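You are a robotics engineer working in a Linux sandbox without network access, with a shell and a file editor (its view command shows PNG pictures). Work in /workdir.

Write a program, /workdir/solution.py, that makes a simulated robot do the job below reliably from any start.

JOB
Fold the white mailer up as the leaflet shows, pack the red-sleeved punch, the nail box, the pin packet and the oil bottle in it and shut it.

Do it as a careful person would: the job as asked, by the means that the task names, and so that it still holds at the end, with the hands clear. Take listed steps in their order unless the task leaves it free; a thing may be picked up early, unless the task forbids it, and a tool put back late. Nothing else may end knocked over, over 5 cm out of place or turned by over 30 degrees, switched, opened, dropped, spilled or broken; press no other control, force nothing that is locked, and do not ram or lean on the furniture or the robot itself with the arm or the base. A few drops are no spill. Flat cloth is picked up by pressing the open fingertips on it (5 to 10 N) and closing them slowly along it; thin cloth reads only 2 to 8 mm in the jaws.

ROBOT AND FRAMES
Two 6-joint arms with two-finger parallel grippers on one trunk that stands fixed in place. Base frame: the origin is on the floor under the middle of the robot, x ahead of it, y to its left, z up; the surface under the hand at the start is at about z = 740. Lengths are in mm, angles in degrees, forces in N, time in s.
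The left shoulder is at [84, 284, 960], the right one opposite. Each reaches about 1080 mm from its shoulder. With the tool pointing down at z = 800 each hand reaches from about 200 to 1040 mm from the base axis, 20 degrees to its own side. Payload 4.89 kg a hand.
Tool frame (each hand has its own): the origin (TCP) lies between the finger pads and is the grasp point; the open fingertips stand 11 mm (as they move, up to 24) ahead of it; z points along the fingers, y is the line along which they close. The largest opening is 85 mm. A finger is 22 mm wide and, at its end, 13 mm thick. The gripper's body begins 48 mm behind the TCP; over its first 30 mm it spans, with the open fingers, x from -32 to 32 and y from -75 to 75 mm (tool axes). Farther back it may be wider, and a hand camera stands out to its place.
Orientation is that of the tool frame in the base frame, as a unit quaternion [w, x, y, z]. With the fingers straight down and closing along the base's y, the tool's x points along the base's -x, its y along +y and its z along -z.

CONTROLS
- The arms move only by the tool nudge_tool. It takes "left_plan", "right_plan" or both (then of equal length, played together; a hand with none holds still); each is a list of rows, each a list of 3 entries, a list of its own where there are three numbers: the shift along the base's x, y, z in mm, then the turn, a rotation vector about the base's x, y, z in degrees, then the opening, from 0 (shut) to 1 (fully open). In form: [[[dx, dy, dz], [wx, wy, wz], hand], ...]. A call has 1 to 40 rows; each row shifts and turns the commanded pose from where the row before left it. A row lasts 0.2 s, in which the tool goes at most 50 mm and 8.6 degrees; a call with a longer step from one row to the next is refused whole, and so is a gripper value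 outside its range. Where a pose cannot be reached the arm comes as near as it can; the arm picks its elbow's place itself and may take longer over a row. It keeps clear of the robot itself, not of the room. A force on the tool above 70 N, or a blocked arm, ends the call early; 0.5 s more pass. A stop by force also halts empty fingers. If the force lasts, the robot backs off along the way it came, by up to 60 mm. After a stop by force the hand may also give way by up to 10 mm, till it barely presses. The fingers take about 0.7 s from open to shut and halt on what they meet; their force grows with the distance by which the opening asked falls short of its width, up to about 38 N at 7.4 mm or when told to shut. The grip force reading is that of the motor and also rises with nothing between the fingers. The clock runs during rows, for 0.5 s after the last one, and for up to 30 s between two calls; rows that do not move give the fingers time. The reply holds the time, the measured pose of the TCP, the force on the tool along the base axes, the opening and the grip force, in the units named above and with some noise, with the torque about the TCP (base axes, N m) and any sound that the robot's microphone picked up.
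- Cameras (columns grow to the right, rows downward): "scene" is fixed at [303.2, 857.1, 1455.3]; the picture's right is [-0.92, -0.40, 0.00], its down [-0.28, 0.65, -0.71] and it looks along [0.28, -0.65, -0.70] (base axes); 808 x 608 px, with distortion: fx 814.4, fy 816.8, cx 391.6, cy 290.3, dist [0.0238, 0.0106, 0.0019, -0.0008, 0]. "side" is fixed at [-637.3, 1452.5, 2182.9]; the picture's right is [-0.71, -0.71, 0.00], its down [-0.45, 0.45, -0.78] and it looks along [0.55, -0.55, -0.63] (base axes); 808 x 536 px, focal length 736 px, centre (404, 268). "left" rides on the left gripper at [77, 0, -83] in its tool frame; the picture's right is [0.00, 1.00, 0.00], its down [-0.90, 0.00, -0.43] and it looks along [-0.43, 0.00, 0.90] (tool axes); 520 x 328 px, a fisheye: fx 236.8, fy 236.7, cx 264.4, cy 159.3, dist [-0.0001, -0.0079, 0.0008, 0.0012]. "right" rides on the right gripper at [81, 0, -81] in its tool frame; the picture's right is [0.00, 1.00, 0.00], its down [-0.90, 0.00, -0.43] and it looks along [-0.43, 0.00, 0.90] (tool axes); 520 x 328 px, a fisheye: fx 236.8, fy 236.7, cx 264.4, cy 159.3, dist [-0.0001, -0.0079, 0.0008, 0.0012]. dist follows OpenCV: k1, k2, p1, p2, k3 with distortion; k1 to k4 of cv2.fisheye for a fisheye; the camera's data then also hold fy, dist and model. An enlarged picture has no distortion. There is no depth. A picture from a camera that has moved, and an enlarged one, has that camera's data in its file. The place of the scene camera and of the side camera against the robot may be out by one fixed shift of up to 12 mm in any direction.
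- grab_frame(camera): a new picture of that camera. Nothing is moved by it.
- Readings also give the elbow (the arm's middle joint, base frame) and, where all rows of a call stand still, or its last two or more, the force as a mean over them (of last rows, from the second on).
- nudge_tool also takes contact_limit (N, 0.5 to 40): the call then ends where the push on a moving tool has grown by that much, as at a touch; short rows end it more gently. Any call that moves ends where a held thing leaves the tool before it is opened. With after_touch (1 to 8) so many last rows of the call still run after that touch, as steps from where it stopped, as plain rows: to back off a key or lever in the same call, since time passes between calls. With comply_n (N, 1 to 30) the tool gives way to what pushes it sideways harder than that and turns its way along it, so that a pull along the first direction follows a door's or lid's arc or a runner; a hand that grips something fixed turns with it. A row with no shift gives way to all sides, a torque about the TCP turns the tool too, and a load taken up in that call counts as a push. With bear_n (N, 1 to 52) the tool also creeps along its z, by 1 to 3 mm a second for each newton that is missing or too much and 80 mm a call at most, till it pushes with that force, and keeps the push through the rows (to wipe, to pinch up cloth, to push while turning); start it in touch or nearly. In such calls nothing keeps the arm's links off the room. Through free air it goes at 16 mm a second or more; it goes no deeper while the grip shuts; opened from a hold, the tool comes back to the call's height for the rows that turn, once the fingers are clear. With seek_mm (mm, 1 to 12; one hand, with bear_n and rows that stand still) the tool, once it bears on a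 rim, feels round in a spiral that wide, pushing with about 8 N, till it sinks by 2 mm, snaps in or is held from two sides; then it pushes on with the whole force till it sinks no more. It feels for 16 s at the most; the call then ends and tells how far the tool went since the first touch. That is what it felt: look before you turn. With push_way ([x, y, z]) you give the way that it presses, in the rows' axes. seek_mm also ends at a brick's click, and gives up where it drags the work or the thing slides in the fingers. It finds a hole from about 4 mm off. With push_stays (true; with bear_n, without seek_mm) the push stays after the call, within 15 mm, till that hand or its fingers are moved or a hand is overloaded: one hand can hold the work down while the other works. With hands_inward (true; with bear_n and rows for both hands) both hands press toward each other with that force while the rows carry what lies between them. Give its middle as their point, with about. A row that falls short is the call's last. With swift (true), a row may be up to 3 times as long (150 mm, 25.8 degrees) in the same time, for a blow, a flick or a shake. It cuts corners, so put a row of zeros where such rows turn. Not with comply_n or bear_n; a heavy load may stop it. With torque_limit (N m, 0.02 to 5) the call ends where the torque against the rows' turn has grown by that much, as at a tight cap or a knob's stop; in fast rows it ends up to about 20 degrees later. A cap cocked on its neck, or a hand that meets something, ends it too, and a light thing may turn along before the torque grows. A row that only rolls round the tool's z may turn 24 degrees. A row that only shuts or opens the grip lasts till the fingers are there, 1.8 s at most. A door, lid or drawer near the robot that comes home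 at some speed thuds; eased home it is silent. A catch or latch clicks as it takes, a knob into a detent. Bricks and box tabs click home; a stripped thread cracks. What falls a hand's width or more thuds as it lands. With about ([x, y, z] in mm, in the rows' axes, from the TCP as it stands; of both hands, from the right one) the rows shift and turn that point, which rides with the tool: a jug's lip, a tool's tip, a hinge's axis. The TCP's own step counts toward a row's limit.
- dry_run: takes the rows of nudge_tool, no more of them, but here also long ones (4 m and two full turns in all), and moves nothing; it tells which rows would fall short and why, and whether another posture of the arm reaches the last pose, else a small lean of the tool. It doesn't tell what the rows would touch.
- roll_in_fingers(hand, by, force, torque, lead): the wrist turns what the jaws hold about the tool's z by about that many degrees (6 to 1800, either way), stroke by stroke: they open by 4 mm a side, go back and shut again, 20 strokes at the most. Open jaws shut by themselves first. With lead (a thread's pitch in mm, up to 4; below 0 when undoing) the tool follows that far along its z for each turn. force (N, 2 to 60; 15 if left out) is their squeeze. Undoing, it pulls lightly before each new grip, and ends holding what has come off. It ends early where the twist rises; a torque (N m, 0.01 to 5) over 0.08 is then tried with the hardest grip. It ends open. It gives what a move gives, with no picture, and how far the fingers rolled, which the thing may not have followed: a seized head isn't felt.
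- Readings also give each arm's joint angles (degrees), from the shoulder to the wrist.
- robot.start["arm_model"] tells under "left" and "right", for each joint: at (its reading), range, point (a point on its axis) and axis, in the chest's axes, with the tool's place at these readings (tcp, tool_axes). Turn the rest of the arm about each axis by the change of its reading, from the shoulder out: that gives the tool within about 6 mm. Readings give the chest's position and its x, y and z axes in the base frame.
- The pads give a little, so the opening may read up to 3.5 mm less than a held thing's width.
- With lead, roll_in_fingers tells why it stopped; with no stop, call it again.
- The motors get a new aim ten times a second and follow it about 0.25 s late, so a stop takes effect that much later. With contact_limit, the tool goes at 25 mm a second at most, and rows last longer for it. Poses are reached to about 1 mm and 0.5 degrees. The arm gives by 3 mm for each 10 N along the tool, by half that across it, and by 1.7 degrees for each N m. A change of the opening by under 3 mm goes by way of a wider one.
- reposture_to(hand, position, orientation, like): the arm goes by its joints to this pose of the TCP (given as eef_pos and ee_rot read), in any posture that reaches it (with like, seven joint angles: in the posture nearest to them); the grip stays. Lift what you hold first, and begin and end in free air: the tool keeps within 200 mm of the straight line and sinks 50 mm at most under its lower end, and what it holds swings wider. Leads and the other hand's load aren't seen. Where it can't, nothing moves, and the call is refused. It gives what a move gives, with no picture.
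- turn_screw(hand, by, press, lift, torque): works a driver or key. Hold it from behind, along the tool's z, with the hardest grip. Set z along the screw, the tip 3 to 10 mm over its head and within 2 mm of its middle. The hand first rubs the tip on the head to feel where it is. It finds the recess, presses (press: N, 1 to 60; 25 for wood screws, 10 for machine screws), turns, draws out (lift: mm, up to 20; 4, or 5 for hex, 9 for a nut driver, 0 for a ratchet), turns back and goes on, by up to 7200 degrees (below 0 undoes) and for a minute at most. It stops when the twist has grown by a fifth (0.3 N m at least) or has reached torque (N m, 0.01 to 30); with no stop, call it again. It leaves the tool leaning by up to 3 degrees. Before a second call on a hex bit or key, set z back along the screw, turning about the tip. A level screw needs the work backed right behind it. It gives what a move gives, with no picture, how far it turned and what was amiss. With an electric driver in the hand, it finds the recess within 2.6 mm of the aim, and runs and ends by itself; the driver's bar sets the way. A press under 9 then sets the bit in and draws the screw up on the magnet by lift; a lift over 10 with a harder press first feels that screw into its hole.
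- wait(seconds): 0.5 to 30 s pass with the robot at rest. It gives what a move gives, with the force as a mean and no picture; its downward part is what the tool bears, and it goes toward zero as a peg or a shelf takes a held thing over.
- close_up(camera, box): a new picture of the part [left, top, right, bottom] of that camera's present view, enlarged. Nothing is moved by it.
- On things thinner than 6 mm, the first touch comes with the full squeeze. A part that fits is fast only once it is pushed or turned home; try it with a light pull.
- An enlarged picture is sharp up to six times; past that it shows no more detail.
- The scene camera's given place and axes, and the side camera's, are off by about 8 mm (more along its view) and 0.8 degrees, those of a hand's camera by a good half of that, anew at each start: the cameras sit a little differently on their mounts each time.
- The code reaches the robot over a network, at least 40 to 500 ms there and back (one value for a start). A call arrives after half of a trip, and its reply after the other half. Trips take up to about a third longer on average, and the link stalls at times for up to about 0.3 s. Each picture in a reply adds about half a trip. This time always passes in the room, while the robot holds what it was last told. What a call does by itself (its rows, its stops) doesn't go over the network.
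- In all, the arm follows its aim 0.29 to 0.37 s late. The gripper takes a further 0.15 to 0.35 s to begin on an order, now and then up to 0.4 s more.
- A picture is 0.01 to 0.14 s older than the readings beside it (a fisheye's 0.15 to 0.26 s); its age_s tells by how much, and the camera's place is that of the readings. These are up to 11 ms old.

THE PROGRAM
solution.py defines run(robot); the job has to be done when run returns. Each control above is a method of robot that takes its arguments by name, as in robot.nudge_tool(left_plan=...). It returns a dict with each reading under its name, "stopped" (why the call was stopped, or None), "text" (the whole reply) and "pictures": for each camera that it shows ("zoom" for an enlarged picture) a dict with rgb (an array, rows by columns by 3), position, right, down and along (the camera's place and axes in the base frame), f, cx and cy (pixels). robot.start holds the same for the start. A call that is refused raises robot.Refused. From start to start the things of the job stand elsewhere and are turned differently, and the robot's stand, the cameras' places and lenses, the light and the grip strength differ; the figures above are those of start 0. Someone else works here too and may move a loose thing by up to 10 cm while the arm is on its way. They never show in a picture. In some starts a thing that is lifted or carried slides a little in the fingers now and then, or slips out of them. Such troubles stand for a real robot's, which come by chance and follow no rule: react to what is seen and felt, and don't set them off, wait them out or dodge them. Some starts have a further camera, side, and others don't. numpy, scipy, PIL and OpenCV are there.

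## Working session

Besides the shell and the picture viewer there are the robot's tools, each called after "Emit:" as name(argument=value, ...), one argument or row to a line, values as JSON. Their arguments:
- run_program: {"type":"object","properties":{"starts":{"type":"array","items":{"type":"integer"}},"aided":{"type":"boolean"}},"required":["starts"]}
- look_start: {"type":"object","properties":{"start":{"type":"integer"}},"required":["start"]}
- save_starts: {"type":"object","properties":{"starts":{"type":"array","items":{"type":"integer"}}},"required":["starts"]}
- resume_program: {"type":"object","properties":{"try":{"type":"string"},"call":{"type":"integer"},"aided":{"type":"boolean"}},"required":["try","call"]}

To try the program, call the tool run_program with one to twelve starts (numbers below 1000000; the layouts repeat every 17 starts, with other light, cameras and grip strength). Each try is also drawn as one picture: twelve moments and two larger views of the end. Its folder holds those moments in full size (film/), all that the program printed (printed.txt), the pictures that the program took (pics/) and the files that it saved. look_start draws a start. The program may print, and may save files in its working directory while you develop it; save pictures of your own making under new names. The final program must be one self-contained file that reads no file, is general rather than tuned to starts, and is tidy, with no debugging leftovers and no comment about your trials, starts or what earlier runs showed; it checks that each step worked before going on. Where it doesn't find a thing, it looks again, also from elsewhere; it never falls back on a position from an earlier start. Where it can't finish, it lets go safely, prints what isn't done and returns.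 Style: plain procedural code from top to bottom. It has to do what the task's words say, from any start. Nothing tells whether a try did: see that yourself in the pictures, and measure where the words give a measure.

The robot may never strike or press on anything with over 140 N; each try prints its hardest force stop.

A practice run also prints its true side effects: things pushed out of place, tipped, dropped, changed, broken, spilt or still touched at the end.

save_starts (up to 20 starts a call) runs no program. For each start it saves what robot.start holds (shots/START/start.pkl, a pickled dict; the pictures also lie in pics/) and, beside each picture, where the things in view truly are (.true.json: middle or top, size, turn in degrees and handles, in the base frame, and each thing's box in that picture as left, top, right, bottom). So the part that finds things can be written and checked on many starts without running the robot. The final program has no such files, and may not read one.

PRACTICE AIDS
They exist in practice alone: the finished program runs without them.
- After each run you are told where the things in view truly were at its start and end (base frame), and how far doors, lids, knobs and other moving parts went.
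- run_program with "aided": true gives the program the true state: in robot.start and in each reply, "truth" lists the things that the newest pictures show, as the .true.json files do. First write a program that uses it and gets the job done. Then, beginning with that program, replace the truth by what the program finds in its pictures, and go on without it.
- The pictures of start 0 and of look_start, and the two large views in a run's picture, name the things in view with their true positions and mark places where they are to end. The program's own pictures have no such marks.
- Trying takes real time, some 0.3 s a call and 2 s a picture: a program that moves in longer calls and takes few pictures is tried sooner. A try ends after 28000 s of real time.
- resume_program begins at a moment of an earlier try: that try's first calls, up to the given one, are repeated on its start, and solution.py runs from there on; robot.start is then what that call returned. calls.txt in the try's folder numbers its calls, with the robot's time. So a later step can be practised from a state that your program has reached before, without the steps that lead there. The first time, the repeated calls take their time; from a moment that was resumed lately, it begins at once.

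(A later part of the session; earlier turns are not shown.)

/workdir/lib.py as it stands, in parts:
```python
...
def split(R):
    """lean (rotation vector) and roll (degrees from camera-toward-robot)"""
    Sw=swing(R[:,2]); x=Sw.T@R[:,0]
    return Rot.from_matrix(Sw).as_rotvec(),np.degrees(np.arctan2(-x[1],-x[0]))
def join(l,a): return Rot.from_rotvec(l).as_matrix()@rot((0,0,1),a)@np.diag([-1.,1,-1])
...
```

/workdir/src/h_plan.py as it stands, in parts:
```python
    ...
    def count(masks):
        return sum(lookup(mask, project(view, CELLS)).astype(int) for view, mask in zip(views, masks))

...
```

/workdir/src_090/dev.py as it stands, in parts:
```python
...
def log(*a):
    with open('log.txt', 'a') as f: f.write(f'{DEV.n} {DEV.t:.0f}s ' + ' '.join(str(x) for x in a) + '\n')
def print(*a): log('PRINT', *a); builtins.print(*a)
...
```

```bash
cd /workdir; cat src/dev.py e/leaf3.py; cat sm lg tr
```

```text
# DEV
import zlib, base64, pickle, builtins, sys, time, traceback, copy
DEV = SimpleNamespace(T={}, n=0, data=[], scene=None, t=0, truth=False, extra=False, shots=True, stop=None, probe=())
TN = {'front': 'front wall', 'back': 'back wall', 'lid': 'lid', 'tuck': 'tuck flap'}
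for _s in ('left ', 'right '):
    TN.update({_s + a: _s + b for a, b in (('front ear', 'front ear'), ('back ear', 'back ear'), ('wing', 'lid wing'), ('outer', 'outer wall'), ('top', 'wall top'), ('inner', 'inner wall'))})
ab = lambda n: ''.join(w[0] for w in n.split()) if ' ' in n else n[:2]
def log(*a):
    with open('log.txt', 'a') as f: f.write(f'{DEV.n} {DEV.t:.0f}s ' + ' '.join(str(x) for x in a) + '\n')
def print(*a): log('PRINT', *a); builtins.print(*a)
def fm(v, d=0): return ','.join(f'{x:.{d}f}' for x in v)
def probe(s, pt):
    if DEV.scene is None: DEV.scene = s.r.grab_frame(camera='scene')['pictures']['scene']
    c = DEV.scene; d = now.origin + now.axes @ pt[:3] - c['position']; z = d @ c['along']; t = DEV.t
    x, y, w = c['cx'] + c['f'] * (d @ c['right']) / z, c['cy'] + c['f'] * (d @ c['down']) / z, c['f'] * pt[3] / z
    s.note(dict(s.r.close_up(camera='scene', box=[int(b) for b in (x - w, y - .75 * w, x + w, y + .75 * w)]), t=t))
class Proxy:
    def __init__(s, r): s.r = r; s.start = r.start; s.Refused = r.Refused; s.note(r.start)
    def note(s, r):
        DEV.t = r.get('t', DEV.t)
        for t in r.get('truth') or []: DEV.T[t['name'].replace('white mailer ', '').replace('red-sleeved ', '')] = dict(t, t=DEV.t)
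    def __getattr__(s, k):
        def call(**kw):
            r = getattr(s.r, k)(**kw); DEV.n += 1; s.note(r)
            if k == 'nudge_tool':
                for pt in DEV.probe: probe(s, pt)
                f = sys._getframe(); names = []
                while f: names.append(f'{f.f_code.co_name}:{f.f_lineno}'); f = f.f_back
                at_ = '<'.join(n for n in names[2:5] if not n.startswith(('<', 'dev_')))
                extra = [l[:150] for l in r['text'].split('\n') if not re.match(r"(t:|(left|right)(_| joints allow)|chest|stops so far|stopped|hardest press|$)", l)]
                if r['stopped'] or extra: log('   *', at_, str(r['stopped'] or '')[11:80], *extra)
                with open('trace.txt', 'a') as f:
                    o = f'{DEV.n} {at_}'
                    for h in HANDS:
                        w, x, y, z = r[h + '_ee_rot']; R = Rotation.from_quat([x, y, z, w]).as_matrix(); B, O = getattr(now, 'axes', np.eye(3)), getattr(now, 'origin', 0)
                        o += f" |{h[0].upper() if h + '_plan' in kw else h[0]} {fm(B.T @ (r[h + '_eef_pos'] + R[:, 2] * finger_reach(min(85, r[h + '_width'])) - O))} w{r[h + '_width']} F{fm(B.T @ r[h + '_contact_force'])}"
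                    m = DEV.T.get('white mailer')
                    if m: o += f" M{fm(B.T @ (m['centre'] - O * np.ones(3)))} y{m['yaw']:.0f} t{m['tilt']} " + ' '.join(f"{ab(n)}{DEV.T[t]['now']:.0f}" for n, t in TN.items() if t in DEV.T and DEV.T[t]['t'] == DEV.t and abs(DEV.T[t]['now']) > 2)
                    f.write(o + '\n')
            return r
        return call
def scene_shot(half=230):
    if not DEV.shots: return
    if DEV.scene is None: DEV.scene = now.robot.grab_frame(camera='scene')['pictures']['scene']
    c = DEV.scene; d = getattr(now, 'origin', vec(600, 0, 740)) + 60 * UP - c['position']; z = d @ c['along']
    x, y, w = c['cx'] + c['f'] * (d @ c['right']) / z, c['cy'] + c['f'] * (d @ c['down']) / z, c['f'] * half / z; H, W = c['rgb'].shape[:2]
    try: now.robot.close_up(camera='scene', box=[int(b) for b in (max(0, x - w), max(0, y - .75 * w), min(W, x + w), min(H, y + .75 * w))])
    except Exception as e: log('no shot', e)
def true_box():
    m = DEV.T.get('white mailer')
    return m and SimpleNamespace(origin=vec(*m['centre'][:2], TABLE), axes=turn(UP, m['yaw']), folds={n: DEV.T[t]['now'] for n, t in TN.items() if t in DEV.T})
def report(tag, worked=()):
    t, b = true_box(), now.box
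    s = f"{tag} at {fm(b.origin[:2])} {heading(b.axes[:, 0]):.1f}"
    if t:
        s += f" err {fm(t.axes.T @ (b.origin - t.origin) * (1, 1, 1), 1)} {wrap(heading(b.axes[:, 0]) - heading(t.axes[:, 0])):.1f}"
        s += ' ' + ' '.join(f"{ab(n)}={b.folds.get(n, 0):.0f}/{t.folds[n]:.0f}" for n in t.folds if n in worked or abs(b.folds.get(n, 0) - t.folds[n]) > 6)
    else: s += ' ' + ' '.join(f"{ab(n)}={b.folds.get(n, 0):.0f}" for n in worked)
    log(s, ' '.join(DEV.fits)); DEV.fits = []
DEV.fits = []
def hook(name):
    def deco(g):
        f = globals()[name]
        def dev_call(*a, **k): return f(*a, **k) if now.rehearsal is not None else g(f, *a, **k)
        dev_call.__name__ = name; globals()[name] = dev_call
    return deco
def dump():
    with open('data.pkl', 'ab') as f:
        while DEV.data: pickle.dump(DEV.data.pop(0), f)
def plain(o): return {k: copy.deepcopy(v) for k, v in vars(o).items()}
@hook('fit_mailer')
def dev_fit(f, *a, **k):
    r = f(*a, **k); DEV.fits.append(f'[{r[0]:.2f} {r[1]:.1f}]'); return r
@hook('snap')
def dev_snap(f, hand):
    v = f(hand); DEV.data.append(dict(kind='view', n=DEV.n, hand=hand, pic=v.lens, T=copy.deepcopy(DEV.T), t=DEV.t)); return v
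@hook('look_at_mailer')
def dev_look(f, worked=()):
    prior = plain(now.box); prior.update(origin=now.origin, axes=now.axes)
    DEV.data.append(dict(kind='look', n=DEV.n, prior=prior, worked=list(worked), mount=copy.deepcopy(now.mount)))
    if DEV.truth:
        views = look(beside_mailer(0)); box = now.box; box.origin, box.axes = now.origin, now.axes
        search_mailer(views, box, 12, 4, 4); search_folds(views, box, list(worked)); fit_mailer(views, box, {n: 8 if n in worked else 2 for n in list(PANELS)[1:]})
        if DEV.extra: look(beside_mailer(70))
        scene_shot(); report('look', worked); now.box = true_box(); set_frame(now.box.origin, heading(now.box.axes[:, 0])); dump(); return views
    try: views = f(worked)
    finally: report('look', worked); dump()
    keep_state()
    return views
@hook('find_blank')
def dev_find(f, views=None):
    try: return f(views)
    finally: report('find'); dump()
@hook('calibrate')
def dev_cal(f, *a):
    DEV.data.append(dict(kind='calibrate', n=DEV.n))
    try: return f(*a)
    finally: report('calibrate'); dump()
def thing_err(name, t):
    T = DEV.T.get(name); s = f'{name} {fm(t.centre[:2])} m{t.misfit:.1f} h{t.size[2]}'
    return s + (f" err {fm((turn(UP, T['yaw']).T @ (t.centre - T['centre']))[:2] + ({'punch': 27, 'oil bottle': 10}.get(name, 0), 0), 1)} {wrap(heading(t.way) - T['yaw']):.0f}" if T else '')
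@hook('spot_thing')
def dev_spot(f, name, views, near=None):
    t = f(name, views, near)
    if t is None or near is not None: log('  spot', thing_err(name, t) if t else name + ' NONE')
    return t
@hook('map_table')
def dev_map(f, views):
    f(views); log('things', ' | '.join(thing_err(n, t) for n, t in now.things.items()))
    DEV.data.append(dict(kind='map', fixed=now.fixed, inland=now.inland, things={n: plain(t) for n, t in now.things.items()}, box=plain(now.box))); dump()
@hook('choose_place')
def dev_place(f, *a):
    v = f(*a); log('place', fm(v)); return v
@hook('shift_thing')
def dev_shift(f, *a):
    log('shift', a[0], fm(a[1][:2]), f'{heading(a[2]):.0f}'); f(*a)
@hook('withdraw')
def dev_withdraw(f):
    scene_shot(); f()
@hook('is_in_tray')
def dev_in(f, name, views):
    v = f(name, views); T = DEV.T.get(name)
    log('in tray', name, v, f"{fm(now.axes.T @ (T['centre'] - now.origin))} y{T['yaw']} t{T['tilt']}" if T else ''); return v
@hook('make_room')
def dev_room(f):
    DEV.places = f(); return DEV.places
def keep_state():
    d = {k: copy.deepcopy(v) for k, v in vars(now).items() if k in ('mount', 'wood', 'calibrated', 'fixed', 'inland', 'origin', 'axes', 'side')}
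    d.update(box=plain(now.box), things={n: plain(t) for n, t in now.things.items()}, places=getattr(DEV, 'places', None))
    with open('states.pkl', 'ab') as f: pickle.dump((DEV.n, zlib.compress(pickle.dumps(d))), f)
def restore(robot, blob, n):
    d = pickle.loads(zlib.decompress(base64.b85decode(blob))); DEV.n = n; DEV.places = d.pop('places')
    vars(now).update(robot=robot, reply=robot.start, held={}, clicks=0, rehearsal=None, **d)
    now.box = SimpleNamespace(**now.box); now.things = {n: SimpleNamespace(**t) for n, t in now.things.items()}
    now.aim = {hand: (*measured(hand), min(FULL, width(hand))) for hand in HANDS}
    return DEV.places
real_run = run
def run(robot):
    try: real_run(Proxy(robot))
    except Trouble as e: print('STOP', e); withdraw()
    except Exception: log(traceback.format_exc()[-900:]); builtins.print('CRASH')
    dump()

DEV.k = 0
@hook('move')
def dev_move(f, *a, **k):
    try: return f(*a, **k)
    finally:
        m = DEV.T['white mailer']; DEV.k += 1
        if getattr(DEV, 'loud', 0): log('R', fm(measured('right')[0]), fm(force('right')), width('right'), 'L', fm(measured('left')[0]), fm(force('left')), 'M', fm(m['centre']), m['yaw'], *[f"{k[:4]}:{fm(DEV.T[k]['centre'])}" for k in ('left inner wall', 'lid', 'leaflet') if k in DEV.T and DEV.T[k]['t'] == DEV.t])
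@hook('strip_blank')
def dev_strip(f, l):
    DEV.loud = 1
    try: f(l)
    finally: DEV.loud = 0; scene_shot(300)
@hook('find_leaflet')
def dev_leaf(f, views):
    l = f(views); L = DEV.T.get('leaflet', dict(centre=[0, 0], yaw=0)); c = vec(*L['centre'][:2], TABLE) + turn(UP, L['yaw']) @ (210, -96.5, 0)
    log('leaflet', l and f'{fm(l.corner[:2])} {heading(l.back):.1f} pinched {pinched_length(l)}', 'true', fm(c[:2]), L['yaw'] + 90); return l
@hook('push_leaflet_off')
def dev_push(f):
    DEV.loud = 1
    try: f()
    finally: DEV.loud = 0; scene_shot(300)
#!/bin/bash
# short summary of runs: only unusual lines
cd /workdir; for d in runs/$1*; do echo "== $d"; grep -E "PRINT|\*|NONE|False|Traceback|Error" $d/log.txt | grep -v "heard: click" | grep -v "[0-9]  hardest press" | cut -c1-${2:-170}; grep -c "heard: click" $d/log.txt | tr '\n' ' '; echo "clicks; looks $(grep -c ' look at' $d/log.txt); $(grep ' look at' $d/log.txt | tail -1 | cut -c1-150)"; done
#!/bin/bash
n=${1:-$(ls /workdir/runs | tail -1 | cut -c1-3)}
for d in /workdir/runs/${n}*; do echo $(basename $d) $(date +%H:%M); cat $d/log.txt | cut -c1-${2:-230}; tail -5 $d/printed.txt 2>/dev/null| cut -c1-300; done
#!/bin/bash
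awk -v a=$2 -v b=$3 '$1>=a && $1<=b' /workdir/runs/$1*/trace.txt | grep -v "go_to" | sed -E 's/<(work_through|run|take_to):[0-9]+//g; s/-0,/0,/g; s/\|[lr] [-0-9]+,[-0-9]+,(29|30)[0-9] w[0-9.]+ F[-0-9,]+ //' | cut -c1-${4:-200}
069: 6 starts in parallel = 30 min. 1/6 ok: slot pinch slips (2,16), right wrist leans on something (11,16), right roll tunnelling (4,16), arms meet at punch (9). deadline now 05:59
069: room WALL ~10 mm behind table back edge (x=926 in layout 16); front-wall lay-down needs hand pitch ~4 deg (pinch pops out)
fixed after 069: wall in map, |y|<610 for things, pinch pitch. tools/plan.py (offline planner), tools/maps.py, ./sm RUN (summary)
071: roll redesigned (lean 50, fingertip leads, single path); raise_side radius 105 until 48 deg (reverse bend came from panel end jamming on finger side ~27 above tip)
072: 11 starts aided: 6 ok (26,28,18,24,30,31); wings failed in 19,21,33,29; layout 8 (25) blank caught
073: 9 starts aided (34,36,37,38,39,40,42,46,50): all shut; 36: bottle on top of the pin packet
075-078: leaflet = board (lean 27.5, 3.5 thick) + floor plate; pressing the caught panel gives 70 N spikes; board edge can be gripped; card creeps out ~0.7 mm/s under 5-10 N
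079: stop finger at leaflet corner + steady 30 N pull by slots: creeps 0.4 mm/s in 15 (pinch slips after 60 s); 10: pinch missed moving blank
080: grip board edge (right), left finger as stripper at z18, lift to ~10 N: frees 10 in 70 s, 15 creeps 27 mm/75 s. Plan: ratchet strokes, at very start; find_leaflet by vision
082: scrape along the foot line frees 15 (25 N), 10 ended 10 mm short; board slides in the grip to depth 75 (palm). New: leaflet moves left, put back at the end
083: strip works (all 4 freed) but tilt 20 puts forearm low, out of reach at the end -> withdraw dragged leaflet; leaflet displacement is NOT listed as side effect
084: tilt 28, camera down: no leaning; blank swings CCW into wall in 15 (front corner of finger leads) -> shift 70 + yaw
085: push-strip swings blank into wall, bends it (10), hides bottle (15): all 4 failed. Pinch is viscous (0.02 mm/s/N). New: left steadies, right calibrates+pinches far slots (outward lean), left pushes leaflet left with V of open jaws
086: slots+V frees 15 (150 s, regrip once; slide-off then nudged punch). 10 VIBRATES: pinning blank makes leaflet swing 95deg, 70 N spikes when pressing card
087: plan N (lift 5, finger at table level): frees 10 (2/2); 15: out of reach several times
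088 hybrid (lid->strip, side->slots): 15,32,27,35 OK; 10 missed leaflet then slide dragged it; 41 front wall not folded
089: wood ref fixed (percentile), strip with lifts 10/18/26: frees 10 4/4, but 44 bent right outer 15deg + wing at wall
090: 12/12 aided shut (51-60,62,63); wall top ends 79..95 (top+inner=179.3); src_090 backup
```

```bash
cd /workdir; ls runs | tail -14; cat /tmp/z.py; for d in runs/090*; do echo $d; grep -n "roll_side" $d/trace.txt | grep "bear" | sed -E 's/.*(M[-0-9,]+ y.*)/\1/' | cut -c1-160 | tail -3; done
```

```text
089_start44
089_start61
090_start51
090_start52
090_start53
090_start54
090_start55
090_start56
090_start57
090_start58
090_start59
090_start60
090_start62
090_start63
from PIL import Image; import glob,sys
fs=[sorted(glob.glob(d+'/pics/*zoom*.png')) for d in sorted(glob.glob(f'runs/{sys.argv[1]}*'))]
n=max(map(len,fs)); w=min(600,1900//n); h=int(w*.72)
s=Image.new('RGB',(w*n,h*len(fs)))
for j,r in enumerate(fs):
  for i,f in enumerate(r): s.paste(Image.open(f).convert('RGB').resize((w,h),Image.BICUBIC).point(lambda v:255*(v/255)**0.7),(w*i,h*j))
s.save('v/s.png')
runs/090_start51
runs/090_start52
runs/090_start53
runs/090_start54
runs/090_start55
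runs/090_start56
runs/090_start57
runs/090_start58
runs/090_start59
runs/090_start60
runs/090_start62
runs/090_start63
```

```bash
cd /workdir; d=$(ls -d runs/090* | head -3 | tail -1); ls $d; cat $d/printed.txt | tail; grep -n "click" $d/log.txt; ls $d/film
```

```text
calls.txt
data.pkl
film
film.png
log.txt
pics
printed.txt
solution.py
states.pkl
trace.txt
The mailer is folded, packed and shut.
23:167 584s    * bear:262  heard: click, click
25:185 644s    * bear:262  heard: click, click
00_0s.png
01_28s.png
02_81s.png
03_110s.png
04_151s.png
05_196s.png
06_289s.png
07_376s.png
08_479s.png
09_605s.png
10_832s.png
11_926s.png
```

```bash
cd /workdir; for d in runs/090*; do echo $d $(grep -E " (lt|rt)=" $d/log.txt | sed -E 's/.* ([lr]o=.*)\[.*/\1/' | cut -c1-70 | tr '\n' '|'); done; grep -E "^(16[3-9]|18[2-7]) " runs/090_start53/trace.txt | cut -c1-260
```

```text
runs/090_start51 lo=43/43 lt=3/1 |ro=42/42 rt=3/1 |lo=90/90 lt=89/88 li=89/91 rbe=81/89 |ro=91/90 rt=88/90 ri=89/89 |
runs/090_start52 lo=43/43 lt=4/1 |ro=43/43 rt=3/1 |lo=90/90 lt=89/88 li=89/91 rbe=81/89 |ro=90/90 rt=88/88 ri=89/91 |
runs/090_start53 lo=44/43 lt=4/1 |ro=43/42 rt=2/1 |lo=90/90 lt=89/80 li=89/99 |ro=90/90 rt=89/86 ri=89/94 |202 687s look at 590,30 -89.6 err -0.1,-0.7,-0.7 0.4 lt=89/80 li=89/99|216 731s look at 589,29 -89.8 err 0.9,0.3,-0.5 0.2 lt=89/80 li=89/99 [|230 765s look at 589,30 -89.7 err -0.0,0.0,-0.6 0.3 lt=89/80 li=89/99 |246 803s look at 589,29 -89.8 err 1.0,-0.1,-0.5 0.2 lt=89/80 li=89/99 |260 840s look at 589,30 -89.7 err 0.4,0.2,-0.3 0.3 lt=89/80 li=89/99 [|269 869s look at 592,30 -90.1 err 0.0,0.2,-0.4 -0.1 ba=91/84 li=33/33 |282 925s look at 595,30 -90.9 err 0.8,-0.3,-0.2 0.1 li=82/91 tu=92/88 |
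runs/090_start54 lo=43/42 lt=4/1 |ro=42/41 rt=3/1 |lo=90/90 lt=89/81 li=89/99 |ro=91/90 rt=89/88 ri=89/91 |207 650s look at 588,35 -91.6 err -0.6,-0.9,-0.5 0.4 lt=89/80 li=89/99|221 679s look at 588,34 -91.7 err -0.1,-1.1,-0.5 0.3 lt=89/80 li=89/99|237 714s look at 588,34 -91.6 err -0.0,-1.1,-0.6 0.4 lt=89/80 li=89/99|251 747s look at 588,33 -91.6 err 1.1,-0.6,-0.5 0.4 lt=89/80 li=89/99 |260 774s look at 592,32 -91.4 err -0.3,-0.3,-0.6 -0.4 ba=91/84 li=32/3|273 825s look at 592,34 -92.3 err 0.7,-0.8,-0.2 -0.3 li=82/91 tu=90/88|
runs/090_start55 lo=43/42 lt=3/1 |ro=42/42 rt=5/1 |lo=90/90 lt=89/89 li=89/91 rbe=81/89 |ro=91/90 rt=89/88 ri=89/92 |
runs/090_start56 lo=42/42 lt=4/1 |ro=41/42 rt=5/1 |lo=90/90 lt=89/89 li=89/90 rbe=81/89 |ro=91/90 rt=88/84 ri=89/96 |
runs/090_start57 lo=42/43 lt=5/1 |ro=43/42 rt=3/1 |lo=90/90 lt=89/89 li=89/91 rbe=81/89 |ro=91/90 rt=88/91 ri=89/89 |
runs/090_start58 lo=43/43 lt=4/1 |ro=42/42 rt=3/1 |lo=90/90 lt=89/89 li=89/90 rbe=81/89 |ro=91/90 rt=88/90 ri=89/89 |
runs/090_start59 lo=43/42 lt=3/1 |ro=44/43 rt=4/1 |lo=90/90 lt=89/88 li=89/91 |ro=90/90 rt=89/90 ri=89/90 |
runs/090_start60 lo=43/42 lt=3/1 |ro=42/42 rt=2/1 |lo=90/90 lt=89/89 li=89/91 rbe=81/89 |ro=91/90 rt=89/93 ri=89/86 |
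runs/090_start62 lo=43/43 lt=4/1 |ro=43/42 rt=2/1 |lo=89/90 lt=89/88 li=89/91 rbe=81/90 |ro=91/90 rt=88/90 ri=89/89 |296 908s look at 590,28 -90.9 err -0.2,-0.7,-0.1 0.1 li=82/91 tu=91/88|
runs/090_start63 lo=43/43 lt=5/1 |ro=43/42 rt=2/1 |lo=90/90 lt=89/89 li=89/90 rbe=81/89 |ro=91/90 rt=89/88 ri=89/91 |
163 roll_side:1003 |L -106,-1,22 w9.7 F-0,-1,-1 |r 105,26,26 w2.6 F-0,-1,7 M-1,3,3 y-91 t1 lfe90 lbe90 lo90 lt70 li110 rfe86 rbe89 ro42
164 roll_side:1006 |L -105,-2,20 w9.7 F-2,-7,14 |r 105,26,25 w2.6 F-1,1,9 M-1,3,1 y-92 t0 lfe90 lbe90 lo90 lt71 li109 rfe86 rbe89 ro42
165 roll_side:1008 |L -104,-1,71 w0.0 F0,0,-0 |r 105,26,26 w2.6 F-0,0,8 M-1,3,2 y-92 t0 lfe90 lbe90 lo90 lt71 li108 rfe86 rbe89 ro42
166 bear:262 |L -104,-1,67 w0.0 F2,-3,9 |r 105,26,25 w2.6 F-1,1,9 M-1,3,1 y-92 t0 lfe90 lbe90 lo90 lt74 li105 rfe86 rbe89 ro42
167 bear:262 |L -105,-1,66 w0.0 F1,-6,19 |r 104,26,25 w2.6 F-1,1,8 M-1,3,1 y-92 t0 lfe90 lbe90 lo90 lt80 li99 rfe86 rbe89 ro42
168 roll_side:1012 |L -102,-2,83 w0.0 F1,-1,0 |r 104,26,26 w2.6 F2,-2,7 M-1,3,2 y-92 t0 lfe90 lbe90 lo90 lt80 li99 rfe86 rbe89 ro42
169 let_go:286 |l -102,-2,82 w0.0 F1,1,-0 |R 107,26,131 w13.8 F-1,0,-1 M-1,3,1 y-92 t0 lfe90 lbe90 lo90 lt80 li99 rbe84
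182 roll_side:1003 |l -106,1,17 w9.1 F1,-1,19 |R 106,0,19 w9.3 F-4,-0,-1 M1,0,4 y-92 t1 lfe90 lbe90 lo90 lt81 li99 rfe90 rbe90 ro90 rt70 ri110
183 roll_side:1006 |l -103,1,16 w9.1 F3,-1,19 |R 107,1,15 w9.3 F-1,-1,6 M1,0,1 y-92 t0 lfe90 lbe90 lo90 lt81 li99 rfe90 rbe90 ro90 rt71 ri109
184 roll_side:1008 |l -103,1,16 w9.1 F1,-1,20 |R 103,1,69 w0.0 F-0,0,1 M1,0,2 y-92 t0 lfe90 lbe90 lo90 lt81 li99 rfe90 rbe90 ro90 rt74 ri105
185 bear:262 |l -103,1,15 w9.1 F3,1,18 |R 103,1,66 w0.0 F-1,-2,10 M1,0,1 y-92 t0 lfe90 lbe90 lo90 lt81 li99 rfe90 rbe90 ro90 rt81 ri98
186 bear:262 |l -103,1,15 w9.1 F1,1,21 |R 103,-0,64 w0.0 F1,-3,21 M1,0,1 y-92 t0 lfe90 lbe90 lo90 lt81 li99 rfe90 rbe90 ro90 rt86 ri95
187 roll_side:1012 |l -103,1,15 w9.1 F-0,-2,18 |R 104,0,81 w0.0 F0,0,0 M1,0,2 y-92 t0 lfe90 lbe90 lo90 lt81 li99 rfe90 ro90 rt86 ri94
```

View /workdir/runs/090_start53/film.png

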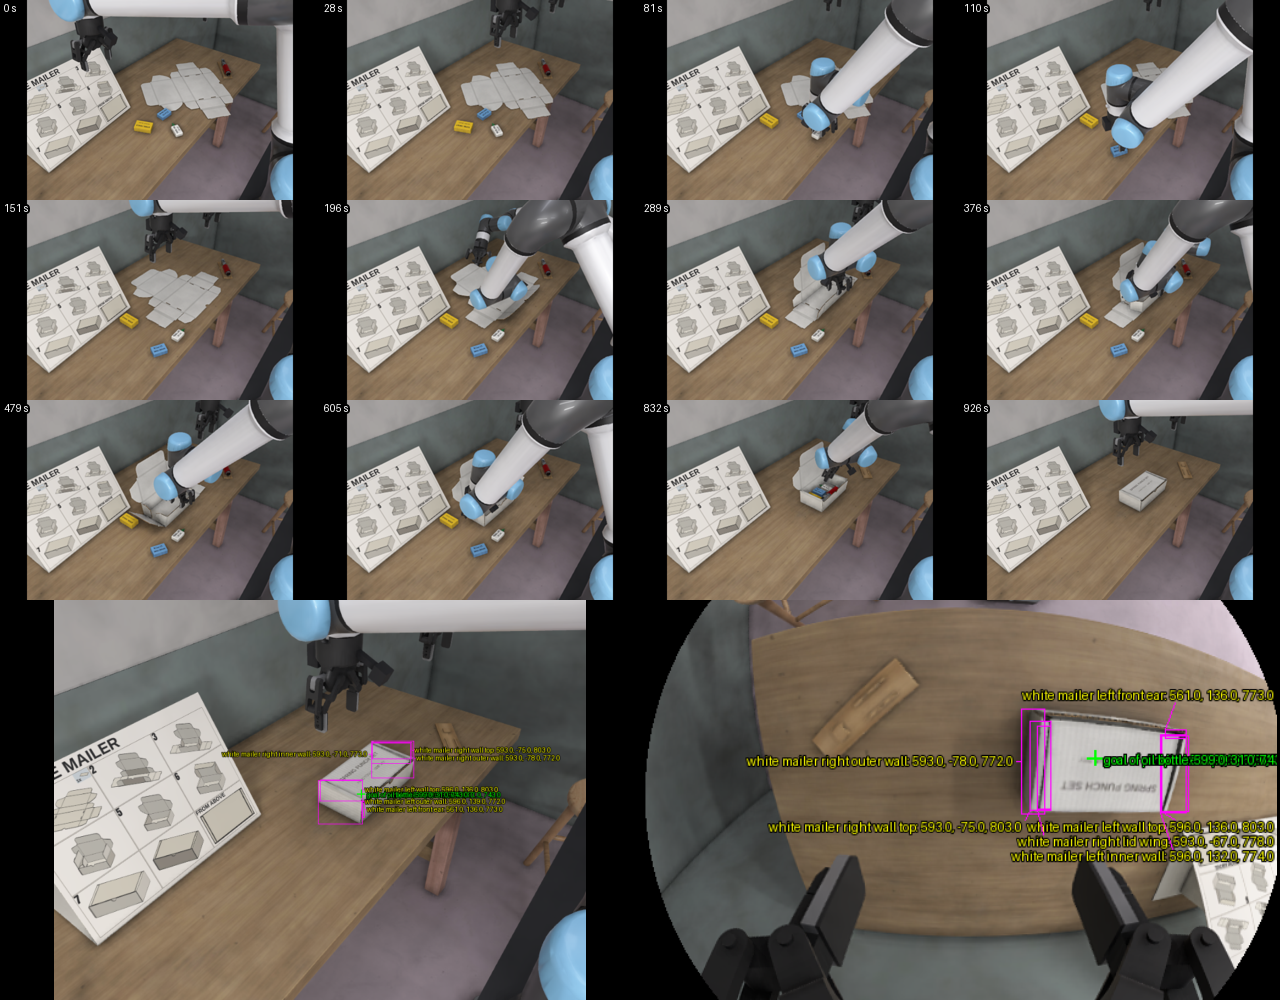

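```bash
cd /workdir; python3 - <<'E'
import glob,re
for d in sorted(glob.glob('runs/090*'))+sorted(glob.glob('runs/088*')):
    L=open(d+'/trace.txt').read().split('\n'); clicks={int(l.split()[0]):l.count('click') for l in open(d+'/log.txt') if 'heard: click' in l}
    out=[]
    for i,l in enumerate(L):
        if 'roll_side' in l and (re.match(r'\d+ bear:\d+<roll_side',l) or re.match(r'\d+ bear:\d+ ',l)): pass
    seq=[]
    for i,l in enumerate(L):
        m=re.match(r'(\d+) (\w+):',l)
        if m and m[2]=='bear' and re.search(r'\|[LR] -?10\d,-?\d,6\d w0',l):
            s=re.search(r'\|([LR]) (-?10\d),-?\d,(6\d) w0.\d F(\S+)',l); k='lt' if s[1]=='L' else 'rt'
            t=re.search(k+r'(\d+)',l)
            seq.append(f"{s[1]}{s[4].split(',')[-1]}N:{t and t[1]}{'*'*clicks.get(int(m[1]),0)}")
    print(d[-7:],' '.join(seq))
E
```

```text
start51 L8N:81** L18N:88 R10N:81 R20N:91
start52 L9N:81** L19N:89 R10N:81** R19N:88
start53 L9N:74 L19N:80** R10N:81** R21N:86
start54 L11N:77 L20N:81** R10N:81** R20N:88
start55 L11N:81** L20N:90 R11N:81 R20N:88
start56 L9N:81** L20N:90 R11N:80 R20N:84
start57 L10N:81** L19N:89 R10N:82** R19N:92
start58 L10N:80 L19N:89 R10N:81** R20N:92
start59 L9N:81** L20N:88 R12N:82** R20N:90
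start60 L8N:81** L19N:89 R9N:83 R19N:94
start62 L10N:81** L20N:88 R10N:81** R20N:91
start63 L9N:81** L21N:90 R11N:81** R20N:89
start10 
start15 L9N:81** L20N:88 R10N:82** R19N:91
start27 L10N:81** L20N:89 R8N:81 R21N:90
start32 L12N:81** L19N:88 R9N:81** R18N:91
start35 L11N:81** L20N:86 R9N:81** R20N:89
start41 
```

```bash
cd /workdir; cat tools/sub.py; python3 -m pyflakes --version; python3 -m pycodestyle --version; awk 'length>120 {print FILENAME":"FNR": "length}' src/[a-i]_*.py; python3 - <<'E'
import ast,glob
src=''.join(open(f).read() for f in sorted(glob.glob('src/[a-i]_*.py')))
t=ast.parse(src)
names=[n.id for n in ast.walk(t) if isinstance(n,ast.Name) and isinstance(n.ctx,ast.Load)]
for n in t.body:
    if isinstance(n,ast.FunctionDef):
        if n.name not in names: print('unused',n.name)
        st={x.id for x in ast.walk(n) if isinstance(x,ast.Name) and isinstance(x.ctx,ast.Store)}|{a.arg for f in ast.walk(n) if isinstance(f,(ast.FunctionDef,ast.Lambda)) for a in f.args.args}
        ld={x.id for x in ast.walk(n) if isinstance(x,ast.Name) and isinstance(x.ctx,ast.Load)}
        if st-ld-{'_'}: print(n.name,'unused vars',st-ld-{'_'})
print([n.name for n in t.body if isinstance(n,ast.FunctionDef) and not ast.get_docstring(n) and n.end_lineno-n.lineno>5])
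E
```

```text
def sub(p,*pairs):
    s=open(p).read()
    for a,b in pairs:
        assert a in s,(p,a); s=s.replace(a,b)
    open(p,'w').write(s)
src/b_arms.py:123: 123
src/b_arms.py:134: 128
src/b_arms.py:225: 122
src/c_see.py:215: 127
src/c_see.py:323: 126
src/c_see.py:349: 128
src/e_fold.py:49: 125
src/e_fold.py:52: 122
src/e_fold.py:128: 125
src/e_fold.py:145: 124
src/e_fold.py:230: 129
src/g_shut.py:93: 122
src/h_plan.py:92: 135
src/h_plan.py:122: 130
src/h_plan.py:166: 135
src/h_plan.py:198: 127
src/h_plan.py:201: 132
src/h_plan.py:202: 127
src/h_plan.py:267: 123
src/h_plan.py:333: 122
src/h_plan.py:335: 125
fit_mailer unused vars {'held'}
unused run
['silhouette', 'stand_back_wall', 'stand_front_wall', 'hold_left_wall', 'shift_thing', 'pack', 'put_leaflet_back', 'run']
python3.13: No module named pyflakes
python3.13: No module named pycodestyle
```

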